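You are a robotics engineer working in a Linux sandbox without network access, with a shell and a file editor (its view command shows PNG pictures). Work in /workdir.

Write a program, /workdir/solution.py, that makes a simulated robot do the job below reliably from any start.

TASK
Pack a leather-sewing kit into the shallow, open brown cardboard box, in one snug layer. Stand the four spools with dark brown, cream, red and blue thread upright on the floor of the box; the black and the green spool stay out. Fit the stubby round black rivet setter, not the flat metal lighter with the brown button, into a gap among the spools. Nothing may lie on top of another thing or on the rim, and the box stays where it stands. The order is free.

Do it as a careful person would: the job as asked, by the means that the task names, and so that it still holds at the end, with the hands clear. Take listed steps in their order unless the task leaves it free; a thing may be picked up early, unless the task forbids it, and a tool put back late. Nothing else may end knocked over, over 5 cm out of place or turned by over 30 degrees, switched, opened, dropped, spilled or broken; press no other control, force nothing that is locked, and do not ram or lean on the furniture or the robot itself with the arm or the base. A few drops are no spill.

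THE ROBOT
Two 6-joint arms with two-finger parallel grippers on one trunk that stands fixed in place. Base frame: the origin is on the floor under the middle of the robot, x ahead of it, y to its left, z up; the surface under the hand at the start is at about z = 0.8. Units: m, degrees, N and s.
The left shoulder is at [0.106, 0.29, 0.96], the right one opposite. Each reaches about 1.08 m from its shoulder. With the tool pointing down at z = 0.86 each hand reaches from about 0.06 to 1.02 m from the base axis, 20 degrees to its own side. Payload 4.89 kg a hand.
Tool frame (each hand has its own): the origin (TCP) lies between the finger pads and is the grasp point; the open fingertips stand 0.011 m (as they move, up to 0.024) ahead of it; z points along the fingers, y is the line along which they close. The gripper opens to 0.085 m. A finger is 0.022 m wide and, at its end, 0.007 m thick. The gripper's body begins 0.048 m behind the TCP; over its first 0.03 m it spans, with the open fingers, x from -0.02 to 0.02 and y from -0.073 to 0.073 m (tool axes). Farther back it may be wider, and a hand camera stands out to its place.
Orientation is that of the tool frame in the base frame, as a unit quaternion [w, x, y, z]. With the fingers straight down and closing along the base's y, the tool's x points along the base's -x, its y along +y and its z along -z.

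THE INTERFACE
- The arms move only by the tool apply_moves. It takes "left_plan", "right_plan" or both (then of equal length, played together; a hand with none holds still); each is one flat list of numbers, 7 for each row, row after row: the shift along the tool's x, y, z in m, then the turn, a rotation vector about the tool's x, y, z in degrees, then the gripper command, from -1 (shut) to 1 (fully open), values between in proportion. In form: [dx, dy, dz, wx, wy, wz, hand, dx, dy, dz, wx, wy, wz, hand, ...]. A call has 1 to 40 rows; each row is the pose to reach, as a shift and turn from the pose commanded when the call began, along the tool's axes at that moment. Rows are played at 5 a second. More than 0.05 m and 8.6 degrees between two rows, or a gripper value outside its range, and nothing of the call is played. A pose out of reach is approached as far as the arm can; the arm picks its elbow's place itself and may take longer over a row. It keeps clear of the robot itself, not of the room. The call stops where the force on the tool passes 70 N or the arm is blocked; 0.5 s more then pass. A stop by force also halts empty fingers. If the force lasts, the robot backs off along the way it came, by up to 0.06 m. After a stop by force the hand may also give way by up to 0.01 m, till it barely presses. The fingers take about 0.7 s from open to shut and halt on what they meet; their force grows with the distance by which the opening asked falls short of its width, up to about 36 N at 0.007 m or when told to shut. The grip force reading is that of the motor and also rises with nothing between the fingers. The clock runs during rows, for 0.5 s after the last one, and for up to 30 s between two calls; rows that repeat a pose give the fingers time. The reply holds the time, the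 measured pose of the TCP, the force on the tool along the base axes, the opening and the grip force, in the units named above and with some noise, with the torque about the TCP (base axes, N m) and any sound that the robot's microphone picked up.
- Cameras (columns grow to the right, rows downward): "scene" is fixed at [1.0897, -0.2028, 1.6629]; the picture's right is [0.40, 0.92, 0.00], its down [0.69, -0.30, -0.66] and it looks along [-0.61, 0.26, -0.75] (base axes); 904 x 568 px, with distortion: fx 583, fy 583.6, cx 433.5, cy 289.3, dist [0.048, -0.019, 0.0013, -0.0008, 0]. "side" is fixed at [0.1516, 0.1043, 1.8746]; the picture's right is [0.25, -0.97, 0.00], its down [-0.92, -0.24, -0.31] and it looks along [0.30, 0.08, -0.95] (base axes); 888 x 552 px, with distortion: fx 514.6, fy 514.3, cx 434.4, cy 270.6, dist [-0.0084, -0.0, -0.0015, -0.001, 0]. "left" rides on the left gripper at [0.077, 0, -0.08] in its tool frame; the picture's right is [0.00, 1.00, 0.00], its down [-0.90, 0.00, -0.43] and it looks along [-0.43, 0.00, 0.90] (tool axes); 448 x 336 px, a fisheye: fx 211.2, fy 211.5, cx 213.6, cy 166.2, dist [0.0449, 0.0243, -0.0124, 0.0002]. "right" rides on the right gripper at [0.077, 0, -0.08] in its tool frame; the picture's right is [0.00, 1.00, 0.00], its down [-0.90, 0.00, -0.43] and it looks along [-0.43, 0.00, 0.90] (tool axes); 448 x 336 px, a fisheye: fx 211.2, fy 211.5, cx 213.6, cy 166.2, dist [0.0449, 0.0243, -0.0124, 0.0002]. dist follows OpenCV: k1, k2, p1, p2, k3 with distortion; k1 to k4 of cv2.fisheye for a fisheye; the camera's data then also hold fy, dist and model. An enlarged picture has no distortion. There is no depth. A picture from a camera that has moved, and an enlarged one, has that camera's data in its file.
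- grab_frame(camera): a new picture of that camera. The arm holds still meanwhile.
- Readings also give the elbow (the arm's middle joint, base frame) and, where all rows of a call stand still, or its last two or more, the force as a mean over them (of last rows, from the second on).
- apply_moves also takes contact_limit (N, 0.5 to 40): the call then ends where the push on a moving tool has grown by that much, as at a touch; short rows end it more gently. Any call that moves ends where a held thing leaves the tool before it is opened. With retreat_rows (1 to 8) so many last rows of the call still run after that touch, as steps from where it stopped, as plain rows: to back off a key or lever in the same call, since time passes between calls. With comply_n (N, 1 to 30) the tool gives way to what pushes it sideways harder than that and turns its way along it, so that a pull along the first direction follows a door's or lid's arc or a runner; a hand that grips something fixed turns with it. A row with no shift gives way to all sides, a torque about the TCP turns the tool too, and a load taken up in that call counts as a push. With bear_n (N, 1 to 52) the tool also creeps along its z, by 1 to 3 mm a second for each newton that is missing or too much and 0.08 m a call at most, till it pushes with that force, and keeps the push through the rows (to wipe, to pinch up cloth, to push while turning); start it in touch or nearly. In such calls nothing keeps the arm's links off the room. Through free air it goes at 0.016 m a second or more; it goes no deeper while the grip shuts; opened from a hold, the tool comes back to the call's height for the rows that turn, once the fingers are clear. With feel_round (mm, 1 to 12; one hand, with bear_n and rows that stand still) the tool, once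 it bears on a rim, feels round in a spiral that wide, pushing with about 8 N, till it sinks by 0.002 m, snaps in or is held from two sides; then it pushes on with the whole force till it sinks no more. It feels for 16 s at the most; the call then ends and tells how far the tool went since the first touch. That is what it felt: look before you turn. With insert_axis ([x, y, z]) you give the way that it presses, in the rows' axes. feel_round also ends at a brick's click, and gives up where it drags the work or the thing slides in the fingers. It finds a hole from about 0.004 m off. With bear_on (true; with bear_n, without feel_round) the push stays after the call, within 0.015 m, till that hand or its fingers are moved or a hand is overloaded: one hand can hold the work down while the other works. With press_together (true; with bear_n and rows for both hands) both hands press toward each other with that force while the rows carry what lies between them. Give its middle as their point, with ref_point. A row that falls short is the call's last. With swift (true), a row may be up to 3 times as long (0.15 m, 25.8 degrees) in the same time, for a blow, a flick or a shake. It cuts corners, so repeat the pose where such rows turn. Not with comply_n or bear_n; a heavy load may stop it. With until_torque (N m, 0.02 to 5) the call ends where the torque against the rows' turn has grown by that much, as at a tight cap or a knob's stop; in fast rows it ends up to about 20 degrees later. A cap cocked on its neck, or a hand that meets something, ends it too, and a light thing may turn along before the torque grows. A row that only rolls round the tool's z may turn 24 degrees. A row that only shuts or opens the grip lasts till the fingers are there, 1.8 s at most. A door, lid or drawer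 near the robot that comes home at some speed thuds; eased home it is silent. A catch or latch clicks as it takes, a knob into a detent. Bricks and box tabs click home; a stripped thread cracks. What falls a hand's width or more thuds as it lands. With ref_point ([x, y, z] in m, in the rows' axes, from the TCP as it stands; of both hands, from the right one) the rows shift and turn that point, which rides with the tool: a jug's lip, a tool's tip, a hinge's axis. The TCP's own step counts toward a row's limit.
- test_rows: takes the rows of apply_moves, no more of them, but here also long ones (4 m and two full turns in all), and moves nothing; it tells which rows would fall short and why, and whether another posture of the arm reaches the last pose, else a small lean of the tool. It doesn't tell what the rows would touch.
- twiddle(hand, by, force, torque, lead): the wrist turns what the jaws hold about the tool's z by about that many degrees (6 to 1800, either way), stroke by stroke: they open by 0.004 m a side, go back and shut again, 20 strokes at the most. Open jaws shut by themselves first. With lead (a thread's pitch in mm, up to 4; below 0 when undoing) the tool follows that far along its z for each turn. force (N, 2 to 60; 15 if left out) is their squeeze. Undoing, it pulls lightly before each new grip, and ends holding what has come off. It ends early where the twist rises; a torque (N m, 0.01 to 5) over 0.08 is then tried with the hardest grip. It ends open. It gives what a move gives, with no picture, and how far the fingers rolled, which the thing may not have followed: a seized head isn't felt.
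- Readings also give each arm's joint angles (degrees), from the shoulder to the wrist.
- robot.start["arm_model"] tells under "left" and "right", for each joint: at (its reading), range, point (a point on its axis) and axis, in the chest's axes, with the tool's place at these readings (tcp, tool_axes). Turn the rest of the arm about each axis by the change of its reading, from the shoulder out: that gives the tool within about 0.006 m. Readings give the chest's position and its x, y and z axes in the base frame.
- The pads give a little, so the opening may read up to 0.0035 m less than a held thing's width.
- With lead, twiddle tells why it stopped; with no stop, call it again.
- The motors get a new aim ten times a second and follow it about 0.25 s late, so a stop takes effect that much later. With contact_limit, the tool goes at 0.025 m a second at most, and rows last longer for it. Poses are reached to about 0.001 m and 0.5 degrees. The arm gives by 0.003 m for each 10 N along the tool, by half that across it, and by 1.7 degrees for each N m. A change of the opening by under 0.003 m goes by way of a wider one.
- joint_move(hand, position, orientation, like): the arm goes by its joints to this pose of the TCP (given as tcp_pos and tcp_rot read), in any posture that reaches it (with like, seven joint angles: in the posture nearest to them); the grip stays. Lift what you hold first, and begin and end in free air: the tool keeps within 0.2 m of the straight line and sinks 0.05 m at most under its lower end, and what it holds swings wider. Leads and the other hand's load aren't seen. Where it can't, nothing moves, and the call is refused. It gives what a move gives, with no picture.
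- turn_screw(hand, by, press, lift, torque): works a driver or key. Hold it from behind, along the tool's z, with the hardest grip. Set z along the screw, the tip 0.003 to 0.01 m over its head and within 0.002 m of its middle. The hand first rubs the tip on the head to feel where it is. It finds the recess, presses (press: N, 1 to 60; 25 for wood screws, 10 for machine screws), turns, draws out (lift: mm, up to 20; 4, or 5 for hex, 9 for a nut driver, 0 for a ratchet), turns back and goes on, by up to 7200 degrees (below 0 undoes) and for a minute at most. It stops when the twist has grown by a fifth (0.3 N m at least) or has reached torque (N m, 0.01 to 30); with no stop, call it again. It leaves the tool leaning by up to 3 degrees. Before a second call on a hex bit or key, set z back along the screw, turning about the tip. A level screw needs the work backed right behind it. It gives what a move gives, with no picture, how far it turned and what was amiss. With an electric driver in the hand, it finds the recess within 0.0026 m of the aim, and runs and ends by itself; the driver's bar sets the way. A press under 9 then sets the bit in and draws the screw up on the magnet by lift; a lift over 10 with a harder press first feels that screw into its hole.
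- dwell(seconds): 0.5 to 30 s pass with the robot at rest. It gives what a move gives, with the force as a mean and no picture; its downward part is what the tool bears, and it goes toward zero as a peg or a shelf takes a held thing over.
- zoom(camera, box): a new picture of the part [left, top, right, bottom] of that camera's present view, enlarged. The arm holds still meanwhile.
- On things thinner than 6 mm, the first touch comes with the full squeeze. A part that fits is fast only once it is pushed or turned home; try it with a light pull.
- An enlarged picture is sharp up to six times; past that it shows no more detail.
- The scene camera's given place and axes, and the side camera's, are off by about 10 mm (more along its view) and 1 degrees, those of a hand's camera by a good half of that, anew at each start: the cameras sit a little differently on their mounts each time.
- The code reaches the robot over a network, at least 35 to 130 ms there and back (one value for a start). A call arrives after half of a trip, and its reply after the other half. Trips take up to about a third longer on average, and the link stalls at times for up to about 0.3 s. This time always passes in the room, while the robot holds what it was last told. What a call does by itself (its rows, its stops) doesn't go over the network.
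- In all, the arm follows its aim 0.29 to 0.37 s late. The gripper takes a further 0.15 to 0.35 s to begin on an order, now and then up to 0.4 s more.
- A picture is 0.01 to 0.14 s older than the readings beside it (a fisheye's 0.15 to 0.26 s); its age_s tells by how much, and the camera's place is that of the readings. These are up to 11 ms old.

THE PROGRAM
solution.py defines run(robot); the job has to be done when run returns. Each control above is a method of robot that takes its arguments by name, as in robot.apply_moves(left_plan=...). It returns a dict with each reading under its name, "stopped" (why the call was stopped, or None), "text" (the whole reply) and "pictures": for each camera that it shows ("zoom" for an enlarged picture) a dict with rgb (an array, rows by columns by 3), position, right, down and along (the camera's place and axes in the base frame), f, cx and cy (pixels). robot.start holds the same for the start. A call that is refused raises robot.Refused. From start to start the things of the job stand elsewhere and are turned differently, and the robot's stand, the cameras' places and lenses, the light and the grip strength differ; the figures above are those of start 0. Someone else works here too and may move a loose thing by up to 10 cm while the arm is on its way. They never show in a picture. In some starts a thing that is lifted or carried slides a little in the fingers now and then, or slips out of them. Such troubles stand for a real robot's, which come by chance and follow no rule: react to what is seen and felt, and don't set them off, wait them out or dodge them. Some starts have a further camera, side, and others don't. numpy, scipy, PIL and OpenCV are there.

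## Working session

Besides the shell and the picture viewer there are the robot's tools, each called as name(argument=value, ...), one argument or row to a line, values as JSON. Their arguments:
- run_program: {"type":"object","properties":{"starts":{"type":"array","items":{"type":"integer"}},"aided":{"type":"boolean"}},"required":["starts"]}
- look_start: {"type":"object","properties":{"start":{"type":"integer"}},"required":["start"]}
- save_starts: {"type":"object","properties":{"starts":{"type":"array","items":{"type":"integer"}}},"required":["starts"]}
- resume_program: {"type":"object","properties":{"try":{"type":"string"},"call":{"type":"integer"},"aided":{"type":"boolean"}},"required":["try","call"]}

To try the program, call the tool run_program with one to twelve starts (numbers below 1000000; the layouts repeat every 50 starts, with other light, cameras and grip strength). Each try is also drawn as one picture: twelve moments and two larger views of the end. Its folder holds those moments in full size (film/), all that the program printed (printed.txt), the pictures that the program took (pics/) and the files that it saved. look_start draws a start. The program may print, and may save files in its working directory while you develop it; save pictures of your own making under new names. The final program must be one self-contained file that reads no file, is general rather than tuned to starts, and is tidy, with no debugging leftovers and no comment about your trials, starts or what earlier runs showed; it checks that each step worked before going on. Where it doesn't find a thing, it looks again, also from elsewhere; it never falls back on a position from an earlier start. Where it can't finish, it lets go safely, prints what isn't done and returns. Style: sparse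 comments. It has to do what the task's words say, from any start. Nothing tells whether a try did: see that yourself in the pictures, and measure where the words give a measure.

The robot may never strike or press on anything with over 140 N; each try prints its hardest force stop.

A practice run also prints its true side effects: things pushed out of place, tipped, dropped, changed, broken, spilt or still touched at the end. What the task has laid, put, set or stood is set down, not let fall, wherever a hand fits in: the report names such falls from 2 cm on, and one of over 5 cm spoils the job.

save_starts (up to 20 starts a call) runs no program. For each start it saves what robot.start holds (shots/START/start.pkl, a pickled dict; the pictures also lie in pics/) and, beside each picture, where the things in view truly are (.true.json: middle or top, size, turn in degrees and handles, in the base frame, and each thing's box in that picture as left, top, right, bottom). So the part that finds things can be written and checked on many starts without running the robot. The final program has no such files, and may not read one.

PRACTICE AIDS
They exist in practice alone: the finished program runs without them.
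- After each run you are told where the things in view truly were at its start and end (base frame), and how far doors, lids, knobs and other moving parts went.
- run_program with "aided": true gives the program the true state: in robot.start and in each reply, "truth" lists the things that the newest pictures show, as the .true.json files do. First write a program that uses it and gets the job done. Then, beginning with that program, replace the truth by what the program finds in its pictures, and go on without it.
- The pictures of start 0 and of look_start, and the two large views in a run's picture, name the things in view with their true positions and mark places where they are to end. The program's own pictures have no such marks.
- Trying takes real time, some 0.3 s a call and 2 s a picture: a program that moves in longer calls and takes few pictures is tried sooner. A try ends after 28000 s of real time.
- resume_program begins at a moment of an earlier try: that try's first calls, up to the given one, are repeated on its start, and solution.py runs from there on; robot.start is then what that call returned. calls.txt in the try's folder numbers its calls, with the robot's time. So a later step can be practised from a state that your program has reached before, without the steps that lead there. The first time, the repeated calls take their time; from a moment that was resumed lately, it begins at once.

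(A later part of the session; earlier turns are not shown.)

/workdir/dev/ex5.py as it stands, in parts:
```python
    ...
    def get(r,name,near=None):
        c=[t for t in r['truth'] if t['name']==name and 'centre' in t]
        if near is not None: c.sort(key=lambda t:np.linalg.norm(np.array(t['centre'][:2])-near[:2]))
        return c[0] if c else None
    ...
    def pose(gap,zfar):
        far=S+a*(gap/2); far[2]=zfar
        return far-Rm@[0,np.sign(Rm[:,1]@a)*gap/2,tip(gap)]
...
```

View /workdir/v/a.png

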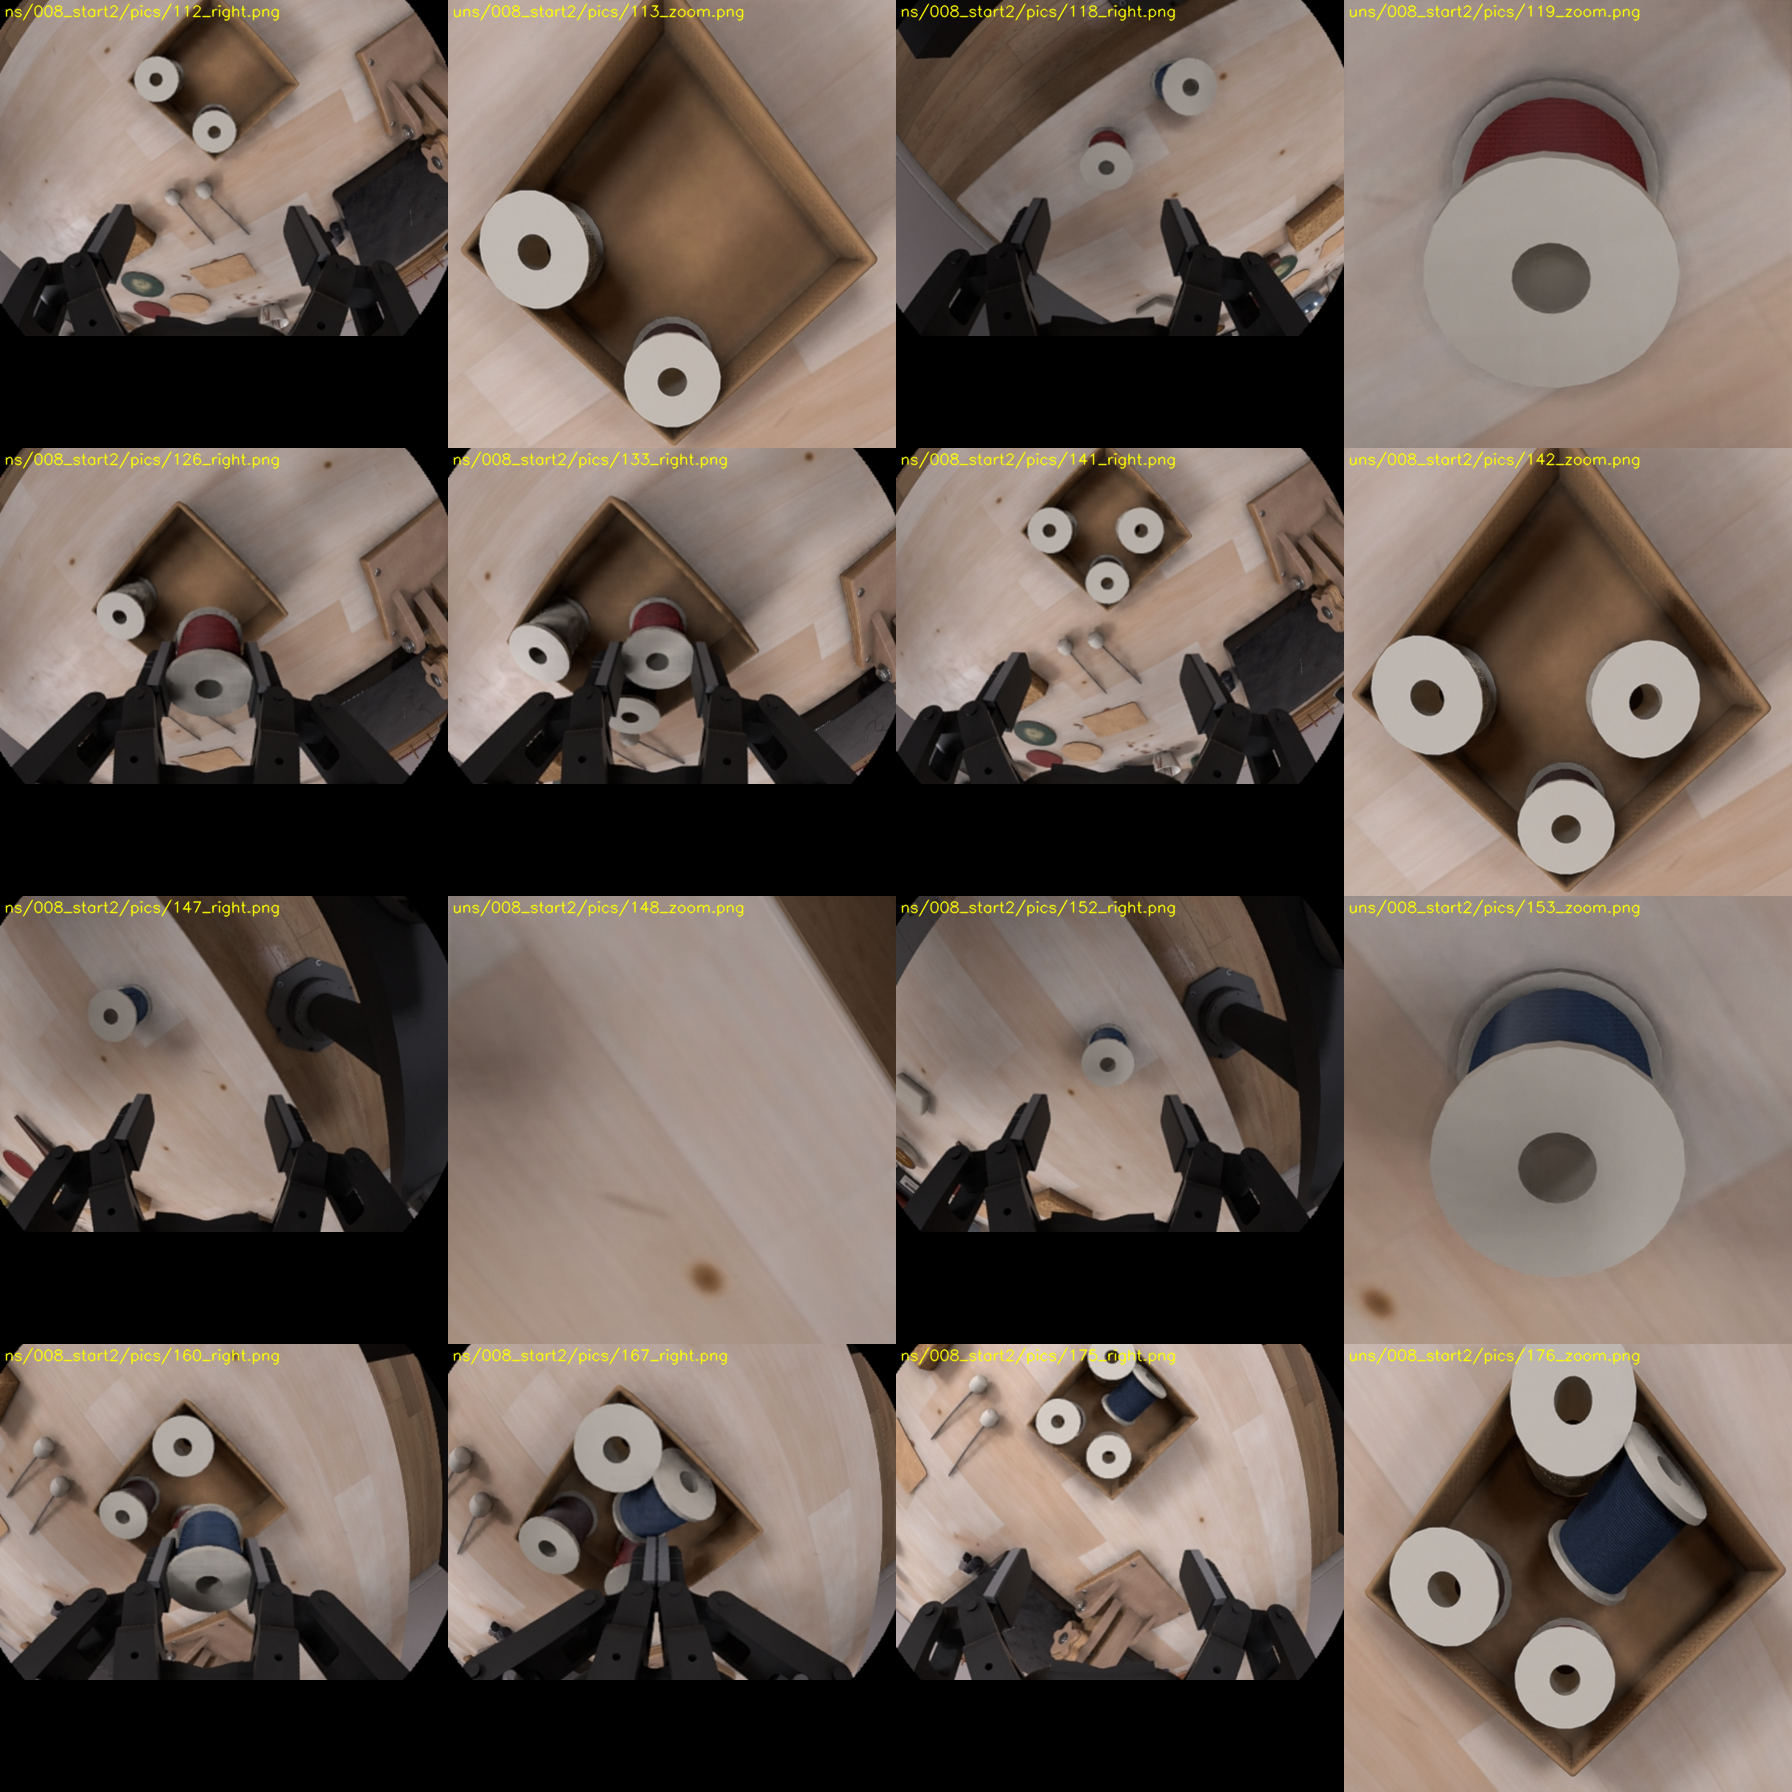

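```bash
cd /workdir; cat > dev/vis.py <<'E'
import cv2
import numpy as np
from scipy.optimize import least_squares
from scipy.spatial.transform import Rotation

TABLE = 0.8
BOX_HALF = np.array([0.060, 0.0625])
WALL, RIM, FLOOR = 0.003, TABLE + 0.040, TABLE + 0.004
SPOOL_R, SPOOL_H, THREAD_R, HOLE_R = 0.0205, 0.047, 0.0185, 0.0062
SETTER_LEN, HEAD_LEN, HEAD_R, SHANK_R = 0.044, 0.024, 0.010, 0.0066
WANTED = ("dark brown", "cream", "red", "blue")


# ---------------------------------------------------------------- geometry

def norm(v):
    return float(np.linalg.norm(v))


def heading(deg):
    return np.stack([np.cos(np.radians(deg)), np.sin(np.radians(deg))], -1)


def bearing(v):
    return float(np.degrees(np.arctan2(v[1], v[0])))


def wrap(deg, period=360):
    return (deg + period / 2) % period - period / 2


def at(xy, z):
    xy = np.asarray(xy, float)[..., :2]
    return np.concatenate([xy, np.broadcast_to(z, xy.shape[:-1])[..., None]], -1)


def blur(img, sigma):
    return cv2.GaussianBlur(img, (0, 0), sigma)


def peaks(score, floor, spacing):
    top = cv2.dilate(score, np.ones((spacing, spacing), np.uint8))
    cells = np.argwhere((score >= top) & (score > floor))
    return cells[np.argsort(-score[tuple(cells.T)])]


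def ridge(profiles):
    """Place (in samples, interpolated) and height of the maximum of each row."""
    k = np.clip(profiles.argmax(1), 1, profiles.shape[1] - 2)
    a, b, c = (profiles[np.arange(len(k)), k + d] for d in (-1, 0, 1))
    return k + np.clip(0.5 * (a - c) / np.minimum(a - 2 * b + c, -1e-9), -1, 1), b


# ---------------------------------------------------------------- cameras

class View:
    """A hand camera's picture; mount is the camera's shift and turn from its stated pose."""

    def __init__(self, picture, mount=np.zeros(6)):
        self.rgb = np.asarray(picture["rgb"], np.float32)
        self.stated_axes = Rotation.from_matrix(
            np.c_[picture["right"], picture["down"], picture["along"]]).as_matrix()
        self.stated_pos = np.array(picture["position"], float)
        self.focal = np.array([picture["f"], picture.get("fy", picture["f"])])
        self.centre = np.array([picture["cx"], picture["cy"]]) - 0.5
        self.fisheye = picture["dist"] if picture.get("model") == "fisheye" else None
        self.remount(mount)

    def remount(self, mount):
        self.pos = self.stated_pos + self.stated_axes @ mount[:3]
        self.axes = self.stated_axes @ Rotation.from_rotvec(mount[3:]).as_matrix()

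    def project(self, points):
        d = (np.asarray(points, float) - self.pos) @ self.axes
        if self.fisheye is None:
            scale = 1 / np.maximum(d[..., 2], 1e-3)
        else:
            r = np.hypot(d[..., 0], d[..., 1]) + 1e-12
            angle = np.minimum(np.arctan2(r, d[..., 2]), 1.4)
            scale = angle * np.polyval([*self.fisheye[::-1], 1], angle ** 2) / r
        return d[..., :2] * scale[..., None] * self.focal + self.centre

    def sample(self, points, horizon=0.25):
        """Colours at a grid of points, and which of them lie in the picture ahead of the fingers."""
        uv = self.project(points).astype(np.float32)
        colours = cv2.remap(self.rgb, uv[..., 0], uv[..., 1], cv2.INTER_CUBIC, borderMode=cv2.BORDER_REPLICATE)
        seen = np.all((uv > 1) & (uv < np.array(self.rgb.shape[1::-1]) - 2), -1)
        if self.fisheye is not None:
            n = (uv - self.centre) / self.focal
            seen &= (np.hypot(n[..., 0], n[..., 1]) < 1.05) & (n[..., 1] < horizon)
        return np.maximum(colours, 0), seen

    def chart(self, middle, half, z, res, horizon=0.25):
        """The picture laid flat on the plane at height z: colours, mask and each cell's x, y."""
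        steps = np.arange(-half, half + res / 2, res)
        xy = np.stack(np.meshgrid(middle[0] + steps, middle[1] + steps, indexing="ij"), -1)
        return *self.sample(at(xy, z), horizon), xy


def grain_matches(views, reach):
    """Patches of bare wood found in two views: view numbers, both rays and a weight matrix."""
    middle, res, h = np.mean([v.pos[:2] for v in views], 0), 0.0012, 14
    maps = []
    for view in views:
        img, seen, xy = view.chart(middle, 0.3, TABLE, res, horizon=0.17)
        grey = np.log(img.mean(2) + 20)
        grain = blur(grey, 1.0) - blur(grey, 5)
        bare = seen & (blur(grey, 3) > np.median(grey[seen]) - 0.3) & (blur(np.abs(grain), 3) < 0.07)
        maps.append((grain, cv2.erode(bare.astype(np.uint8), np.ones((2 * h + 7,) * 2, np.uint8))))
    found, m = [], h + reach
    for i, (a, mask_a) in enumerate(maps):
        for j, (b, mask_b) in enumerate(maps[:i]):
            mask = np.pad((mask_a & mask_b)[m:-m, m:-m], m)
            corners = cv2.goodFeaturesToTrack(a, 80, 0.001, 11, mask=mask, blockSize=17)
            for c, r in [] if corners is None else corners[:, 0].astype(int):
                fit = cv2.matchTemplate(b[r - m:r + m + 1, c - m:c + m + 1],
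                                        a[r - h:r + h + 1, c - h:c + h + 1], cv2.TM_CCOEFF_NORMED)
                y, x = np.unravel_index(fit.argmax(), fit.shape)
                if fit[y, x] < 0.7 or min(x, y) == 0 or max(x, y) == 2 * reach:
                    continue
                n = fit[y - 1:y + 2, x - 1:x + 2].astype(float)
                cross = (n[0, 2] + n[2, 0] - n[2, 2] - n[0, 0]) / 4
                curve = np.array([[2 * n[1, 1] - n[0, 1] - n[2, 1], cross], [cross, 2 * n[1, 1] - n[1, 0] - n[1, 2]]])
                sharp, axes = np.linalg.eigh(curve)
                if sharp[0] < 0.004:
                    continue
                shift = np.linalg.solve(curve, [n[2, 1] - n[0, 1], n[1, 2] - n[1, 0]]) / 2 + [y - reach, x - reach]
                found.append((i, j, (at(xy[r, c], TABLE) - views[i].pos) @ views[i].axes,
                              (at(xy[r, c] + shift * res, TABLE) - views[j].pos) @ views[j].axes,
                              (axes * np.sqrt(np.minimum(sharp / (1.02 - n[1, 1]), 1))).T))
    return [np.array(column) for column in zip(*found)]


def calibrate(views):
    """The mount at which all views agree on the table's grain, and how many patches then agree."""
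    axes, places = np.array([v.stated_axes for v in views]), np.array([v.stated_pos for v in views])

    def landing(mount, k, rays):
        start = places[k] + axes[k] @ mount[:3]
        rays = np.einsum("nij,nj->ni", axes[k], Rotation.from_rotvec(mount[3:]).apply(rays))
        return start[:, :2] + rays[:, :2] * ((TABLE - start[:, 2]) / rays[:, 2])[:, None]

    def misfit(mount, i, j, rays_i, rays_j, weight):
        gaps = np.einsum("nij,nj->ni", weight, landing(mount, i, rays_i) - landing(mount, j, rays_j))
        return np.r_[gaps.ravel() * 1000, mount * 15]

    mount, agreeing = np.zeros(6), 0
    for reach, scales in ((22, (4, 1.2, 0.4)), (4, (0.3,))):
        matches = grain_matches(views, reach)
        if not matches:
            break
        for scale in scales:
            fit = least_squares(misfit, mount, args=matches, loss="cauchy", f_scale=scale, x_scale=0.003)
            mount = fit.x
        for view in views:
            view.remount(mount)
        agreeing = int((np.hypot(*fit.fun[:-6].reshape(-1, 2).T) < 0.7).sum())
    return mount, agreeing


# ---------------------------------------------------------------- spools

def fit_top(view, xy, z, horizon=0.25):
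    """Centre of a spool's upper flange near xy, or None if what lies there is no such flange."""
    rays, radii = heading(np.arange(0, 360, 10)), np.arange(0, 0.027, 0.00025)
    inner = (radii > 0.003) & (radii < 0.0095)
    for _ in range(3):
        colours, seen = view.sample(at(xy + rays[:, None] * radii[:, None], z), horizon)
        grey = cv2.GaussianBlur(colours.mean(2), (9, 1), 1.5)
        place, _ = ridge(np.gradient(grey, axis=1)[:, inner])
        edge = radii[inner][0] + place * 0.00025
        terms, keep = np.c_[rays, np.ones(len(rays))], np.ones(len(rays), bool)
        for limit in (0.0012, 0.0007):
            circle = np.linalg.lstsq(terms[keep], edge[keep], rcond=None)[0]
            keep = np.abs(terms @ circle - edge) < limit
        xy = xy + circle[:2]
    logs = np.log(colours + 8)

    def band(r0, r1):
        return logs[:, (radii >= r0) & (radii <= r1)].mean(1)

    flange, hole = band(0.009, 0.016), band(0.002, 0.0045)
    tint = lambda c: c[:, 0] - c[:, 1]
    outside, brink = band(0.0225, 0.0255), band(0.016, 0.0185)
    step = np.abs(outside - brink).max(1) + 2 * np.abs(tint(outside) - tint(brink))
    return xy, dict(seen=seen[:, inner].mean(), keep=keep.mean(), r=circle[2] * 1000,
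                    dark=np.percentile((flange - hole).mean(1), 15),
                    rough=np.percentile(np.abs(band(0.009, 0.012) - band(0.014, 0.017)).max(1), 80),
                    step=np.percentile(step, 25), red=np.median(tint(outside) - tint(flange)), holetint=np.median(tint(hole) - tint(flange)))


def spool_tops(view, middle, half, z, horizon=0.25):
    img, seen, xy = view.chart(middle, half, z, 0.0015, horizon)
    grey = np.log(img.mean(2) + 8)
    r = np.hypot(*np.mgrid[-12:13, -12:13]) * 0.0015
    disc, ring = (m.astype(np.float32) / m.sum() for m in (r < 0.005, (r > 0.009) & (r < 0.017)))
    flange = cv2.filter2D(grey, -1, ring)
    spread = np.sqrt(np.maximum(cv2.filter2D(grey * grey, -1, ring) - flange ** 2, 0))
    score = (flange - cv2.filter2D(grey, -1, disc) - 2 * spread) * seen
    return [fit_top(view, xy[r, c], z, horizon) for r, c in peaks(score, 0.06, 13)[:25]]


def thread_ratio(view, xy, foot):
    facing = heading(bearing(view.pos[:2] - xy) + np.linspace(-35, 35, 15))
    thread, _ = view.sample(at(xy + THREAD_R * facing[:, None] + np.zeros((8, 1)), foot + np.linspace(0.010, 0.028, 8)))
    flange, _ = view.sample(at(xy + 0.014 * facing[:, None], foot + SPOOL_H))
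    return np.log((np.median(thread, (0, 1)) + 3) / (np.median(flange, (0, 1)) + 3))


# ---------------------------------------------------------------- box

def brownness(img):
    return np.log((img[..., 0] + 10) / (img[..., 2] + 10))


def box_guesses(view):
    """Brown squares of the box's size, as (score, xy, yaw)."""
    res = 0.004
    img, seen, xy = view.chart(view.pos, 0.4, RIM - 0.015, res)
    brown = brownness(img)
    brown = np.clip((brown - np.median(brown[seen & (img.mean(2) > np.median(img.mean(2)[seen]))])) / 0.45, 0, 1) * seen
    cells = np.moveaxis(np.mgrid[-30:31, -30:31], 0, -1) * res
    yaws, scores = np.arange(0, 90, 7.5), []
    for yaw in yaws:
        out = np.abs(cells @ heading(np.array([yaw, yaw + 90])).T).max(-1)
        inside, around = (out > 0.025) & (out < 0.058), (out > 0.069) & (out < 0.083)
        scores.append(cv2.filter2D(brown, -1, inside / inside.sum() - around / around.sum()))
    best, turn = np.max(scores, 0), np.argmax(scores, 0)
    return [(float(best[r, c]), xy[r, c], yaws[turn[r, c]]) for r, c in peaks(best, 0.3, 25)]


def fit_box(view, xy, yaw, half=None, horizon=0.25):
    """Middle, yaw and half sizes of the box's outline, and the share of each side that backs it."""
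    free = half is None
    half = np.full(2, BOX_HALF.mean()) if free else half
    along = np.linspace(-0.052, 0.052, 27)
    for reach in (0.012, 0.005, 0.003):
        offsets = np.arange(-reach, reach + 1e-6, 0.00025)
        terms, gaps, sides = [], [], []
        for side in range(4):
            out, run = heading(yaw + 90 * side), heading(yaw + 90 * side + 90)
            z = RIM if (view.pos[:2] - xy) @ out < half[side % 2] else TABLE
            points = xy + along[:, None, None] * run + (half[side % 2] + offsets)[:, None] * out
            colours, seen = view.sample(at(points, z), horizon)
            slope = np.gradient(cv2.GaussianBlur(np.log(colours[..., 2] + 60), (9, 1), 1.5), axis=1)
            place, height = ridge(slope)
            for k in np.flatnonzero(seen.all(1) & (height > 0.015)):
                terms.append([*out, -along[k], side % 2 == 0 and free, side % 2 == 1 and free])
                gaps.append(offsets[0] + place[k] * 0.00025)
                sides.append(side)
        if len(gaps) < 12:
            return xy, yaw, half, np.zeros(4)
        terms, gaps, step = np.array(terms, float), np.array(gaps), np.zeros(5)
        for scale in np.geomspace(reach, 0.0004, 8):
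            w = 1 / np.hypot(1, ((gaps - terms @ step) / scale) ** 2)
            step = np.linalg.lstsq(terms * w[:, None], gaps * w, rcond=1e-4)[0]
        xy, yaw, half = xy + step[:2], yaw + np.degrees(step[2]), half + step[3:]
    backing = np.bincount(np.array(sides)[np.abs(gaps - terms @ step) < 0.0009], minlength=4) / len(along)
    return xy, yaw, half, backing
E
cat > dev/data.py <<'E'
import pickle,glob,os,sys,time
sys.path.insert(0,'/workdir/dev'); sys.path.insert(0,'/workdir')
from vis import *
np.set_printoptions(suppress=True,linewidth=200)
def load(d,force=False):
    o=pickle.load(open(d+'/ex.pkl','rb'))
    if force or not os.path.exists(d+'/mount.pkl'):
        M={}
        for n in('left','right'):
            t=time.time(); M[n],k=calibrate([View(r['pictures'][n]) for t_,h,r in o if t_=='cal' and h==n])
            print(d,n,np.round(M[n][:3]*1000,1),np.round(np.degrees(M[n][3:]),2),k,round(time.time()-t,1))
        pickle.dump(M,open(d+'/mount.pkl','wb'))
    M=pickle.load(open(d+'/mount.pkl','rb'))
    return [(t,h,View(list(r['pictures'].values())[0],M[h]),r['truth']) for t,h,r in o]
RUNS=sorted(glob.glob('/workdir/runs/00[68]_*'))
def things(T,name): return [t for t in T if t['name']==name and 'centre' in t]
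E
cat > dev/t4.py <<'E'
from data import *
rows={'T':[],'F':[]}
for d in RUNS:
    D=load(d); allsp=[np.array(t['centre']) for x in D for t in things(x[3],'thread spool')]
    errs=[]; miss=0; n=0
    for tag,h,v,T in D:
        if tag not in('cal','spool'): continue
        res=spool_tops(v,v.pos,0.4,TABLE+SPOOL_H)
        for xy,q in res:
            dd=min(allsp,key=lambda s:norm(s[:2]-xy)); e=xy-dd[:2]
            if abs(dd[2]-0.823)>0.002 and norm(e)<0.02: continue
            rows['T' if norm(e)<0.008 else 'F'].append([q[k] for k in q]+[norm(xy-v.pos[:2])/(v.pos[2]-0.847)])
            if tag=='spool' and norm(e)<0.008 and norm(xy-v.pos[:2])<0.09: errs.append((np.round(e*1000,1).tolist(),np.round(thread_ratio(v,xy,TABLE),2)))
    for e,c in errs: print(d[-6:],e,'lum %.2f rg %.2f bg %.2f'%(c.mean(),c[0]-c[1],c[2]-c[1]))
print(list(q))
for k in rows:
    a=np.array(rows[k]); print(k,len(a)); print(np.round(np.percentile(a,[0,2,10,50,90,98,100],axis=0),2))
pickle.dump(rows,open('/tmp/rows.pkl','wb'))
E
cd dev; python3 t4.py
```

```text
/workdir/runs/006_start0 left [-0.2  2.  -1.5] [ 0.05 -0.27  0.12] 542 3.0
/workdir/runs/006_start0 right [-3.1 -0.9  5.7] [-0.19 -0.08 -0.35] 736 3.0
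start0 [-0.2, -0.5] lum -1.10 rg 0.28 bg 0.05
start0 [-0.1, -0.2] lum -0.04 rg 0.02 bg -0.05
start0 [0.6, -1.8] lum -1.52 rg 0.90 bg 0.09
start0 [-0.9, -1.1] lum -1.57 rg -0.34 bg 0.42
/workdir/runs/008_start1 left [ -0.5  -0.9 -15.9] [-1.08  0.75 -0.78] 497 3.3
/workdir/runs/008_start1 right [1.8 1.3 6.1] [ 0.31 -0.66 -0.63] 747 3.3
start1 [-0.1, 0.2] lum -1.85 rg 0.38 bg 0.02
start1 [0.7, -0.1] lum -0.12 rg 0.02 bg -0.05
start1 [0.4, 1.7] lum -1.12 rg 0.81 bg 0.08
start1 [0.8, 1.2] lum -1.52 rg -0.30 bg 0.39
/workdir/runs/008_start2 left [ 2.3 -0.2 -7.4] [0.41 0.17 0.05] 886 2.8
/workdir/runs/008_start2 right [1.  1.9 5.8] [ 0.1   0.47 -0.31] 804 3.1
start2 [0.7, 0.4] lum -1.09 rg 0.27 bg 0.05
start2 [-0.3, -1.1] lum -0.35 rg 0.03 bg -0.05
start2 [-0.3, -1.3] lum -1.18 rg -0.19 bg 0.33
start2 [-0.6, -0.9] lum -1.28 rg 0.79 bg 0.08
start2 [-1.6, 0.3] lum -1.24 rg -0.25 bg 0.33
start2 [-3.9, 6.8] lum 0.17 rg 0.01 bg 0.00
start2 [-0.6, -0.0] lum -1.07 rg -0.21 bg 0.34
/workdir/runs/008_start3 left [2.4 2.5 2. ] [ 0.16  0.4  -0.29] 664 3.2
/workdir/runs/008_start3 right [ 4.   0.3 -6.3] [-0.82 -0.34  1.13] 891 3.1
start3 [1.2, 0.1] lum -1.21 rg 0.31 bg 0.05
start3 [1.3, 0.4] lum -0.49 rg 0.01 bg -0.04
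start3 [-2.6, 1.6] lum 0.17 rg -0.01 bg 0.01
start3 [0.1, 1.6] lum -1.37 rg 0.86 bg 0.11
start3 [-7.9, -1.1] lum 0.11 rg -0.01 bg -0.01
start3 [-0.8, 1.1] lum -1.20 rg -0.27 bg 0.36
/workdir/runs/008_start4 left [ 1.7  1.7 -1.3] [-0.4   0.4   0.35] 781 2.9
/workdir/runs/008_start4 right [ 0.4 -0.3  4.1] [ 0.83 -0.58 -0.1 ] 645 2.8
start4 [0.8, -0.2] lum -1.05 rg 0.24 bg 0.05
start4 [0.3, -0.8] lum -0.37 rg 0.01 bg -0.03
start4 [0.6, 0.8] lum -1.45 rg 0.78 bg 0.08
start4 [0.2, -0.2] lum -0.96 rg -0.15 bg 0.25
/workdir/runs/008_start6 left [-4.1  2.4 -5.9] [-0.11 -0.53  0.1 ] 788 3.0
/workdir/runs/008_start6 right [ -9.1  -1.9 -12.1] [-0.43 -0.57  0.02] 843 3.1
start6 [0.3, -0.4] lum -1.87 rg 0.41 bg 0.07
start6 [0.2, -0.6] lum -0.05 rg 0.01 bg -0.05
start6 [0.1, 1.1] lum -1.29 rg 0.98 bg 0.09
start6 [1.5, 1.0] lum -1.67 rg -0.36 bg 0.44
/workdir/runs/008_start7 left [ -2.8   2.6 -10.7] [0.36 0.53 0.93] 805 2.9
/workdir/runs/008_start7 right [-2.4  2.2 -2.5] [-0.44 -0.07 -0.4 ] 781 2.7
start7 [-0.3, -1.0] lum -1.16 rg 0.28 bg 0.04
start7 [-0.5, -1.3] lum -1.31 rg 0.24 bg 0.05
start7 [-0.3, -1.0] lum -1.15 rg 0.28 bg 0.01
start7 [-0.4, -0.7] lum -0.48 rg 0.02 bg -0.04
start7 [1.2, -0.2] lum -1.33 rg 0.83 bg 0.09
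start7 [0.7, -0.1] lum -1.11 rg -0.29 bg 0.37
['seen', 'keep', 'r', 'dark', 'rough', 'step', 'red', 'holetint']
T 184
[[ 0.64  0.36  4.81  0.38  0.01  0.03 -0.   -0.23  0.02]
 [ 0.99  0.72  5.3   0.56  0.01  0.09  0.03  0.    0.07]
 [ 1.    0.87  5.64  0.67  0.01  0.13  0.04  0.01  0.26]
 [ 1.    1.    6.08  0.92  0.01  0.23  0.06  0.03  0.51]
 [ 1.    1.    6.3   1.25  0.02  0.4   0.09  0.05  0.92]
 [ 1.    1.    6.36  1.44  0.12  0.66  0.14  0.15  1.18]
 [ 1.    1.    6.65  2.06  0.58  0.9   0.16  0.82  1.55]]
F 602
[[ 0.35  0.11  1.85 -0.06  0.02  0.01 -0.06 -0.29  0.04]
 [ 0.54  0.19  3.25  0.05  0.03  0.02 -0.02 -0.18  0.15]
 [ 1.    0.28  3.28  0.11  0.03  0.02 -0.02 -0.01  0.29]
 [ 1.    0.61  4.49  0.21  0.12  0.04 -0.    0.07  0.7 ]
 [ 1.    1.    7.37  0.64  0.42  0.1   0.01  0.17  1.51]
 [ 1.    1.    8.34  0.98  0.77  0.14  0.02  0.72  1.86]
 [ 1.    1.    8.91  1.5   1.12  0.19  0.08  1.08  2.19]]
```

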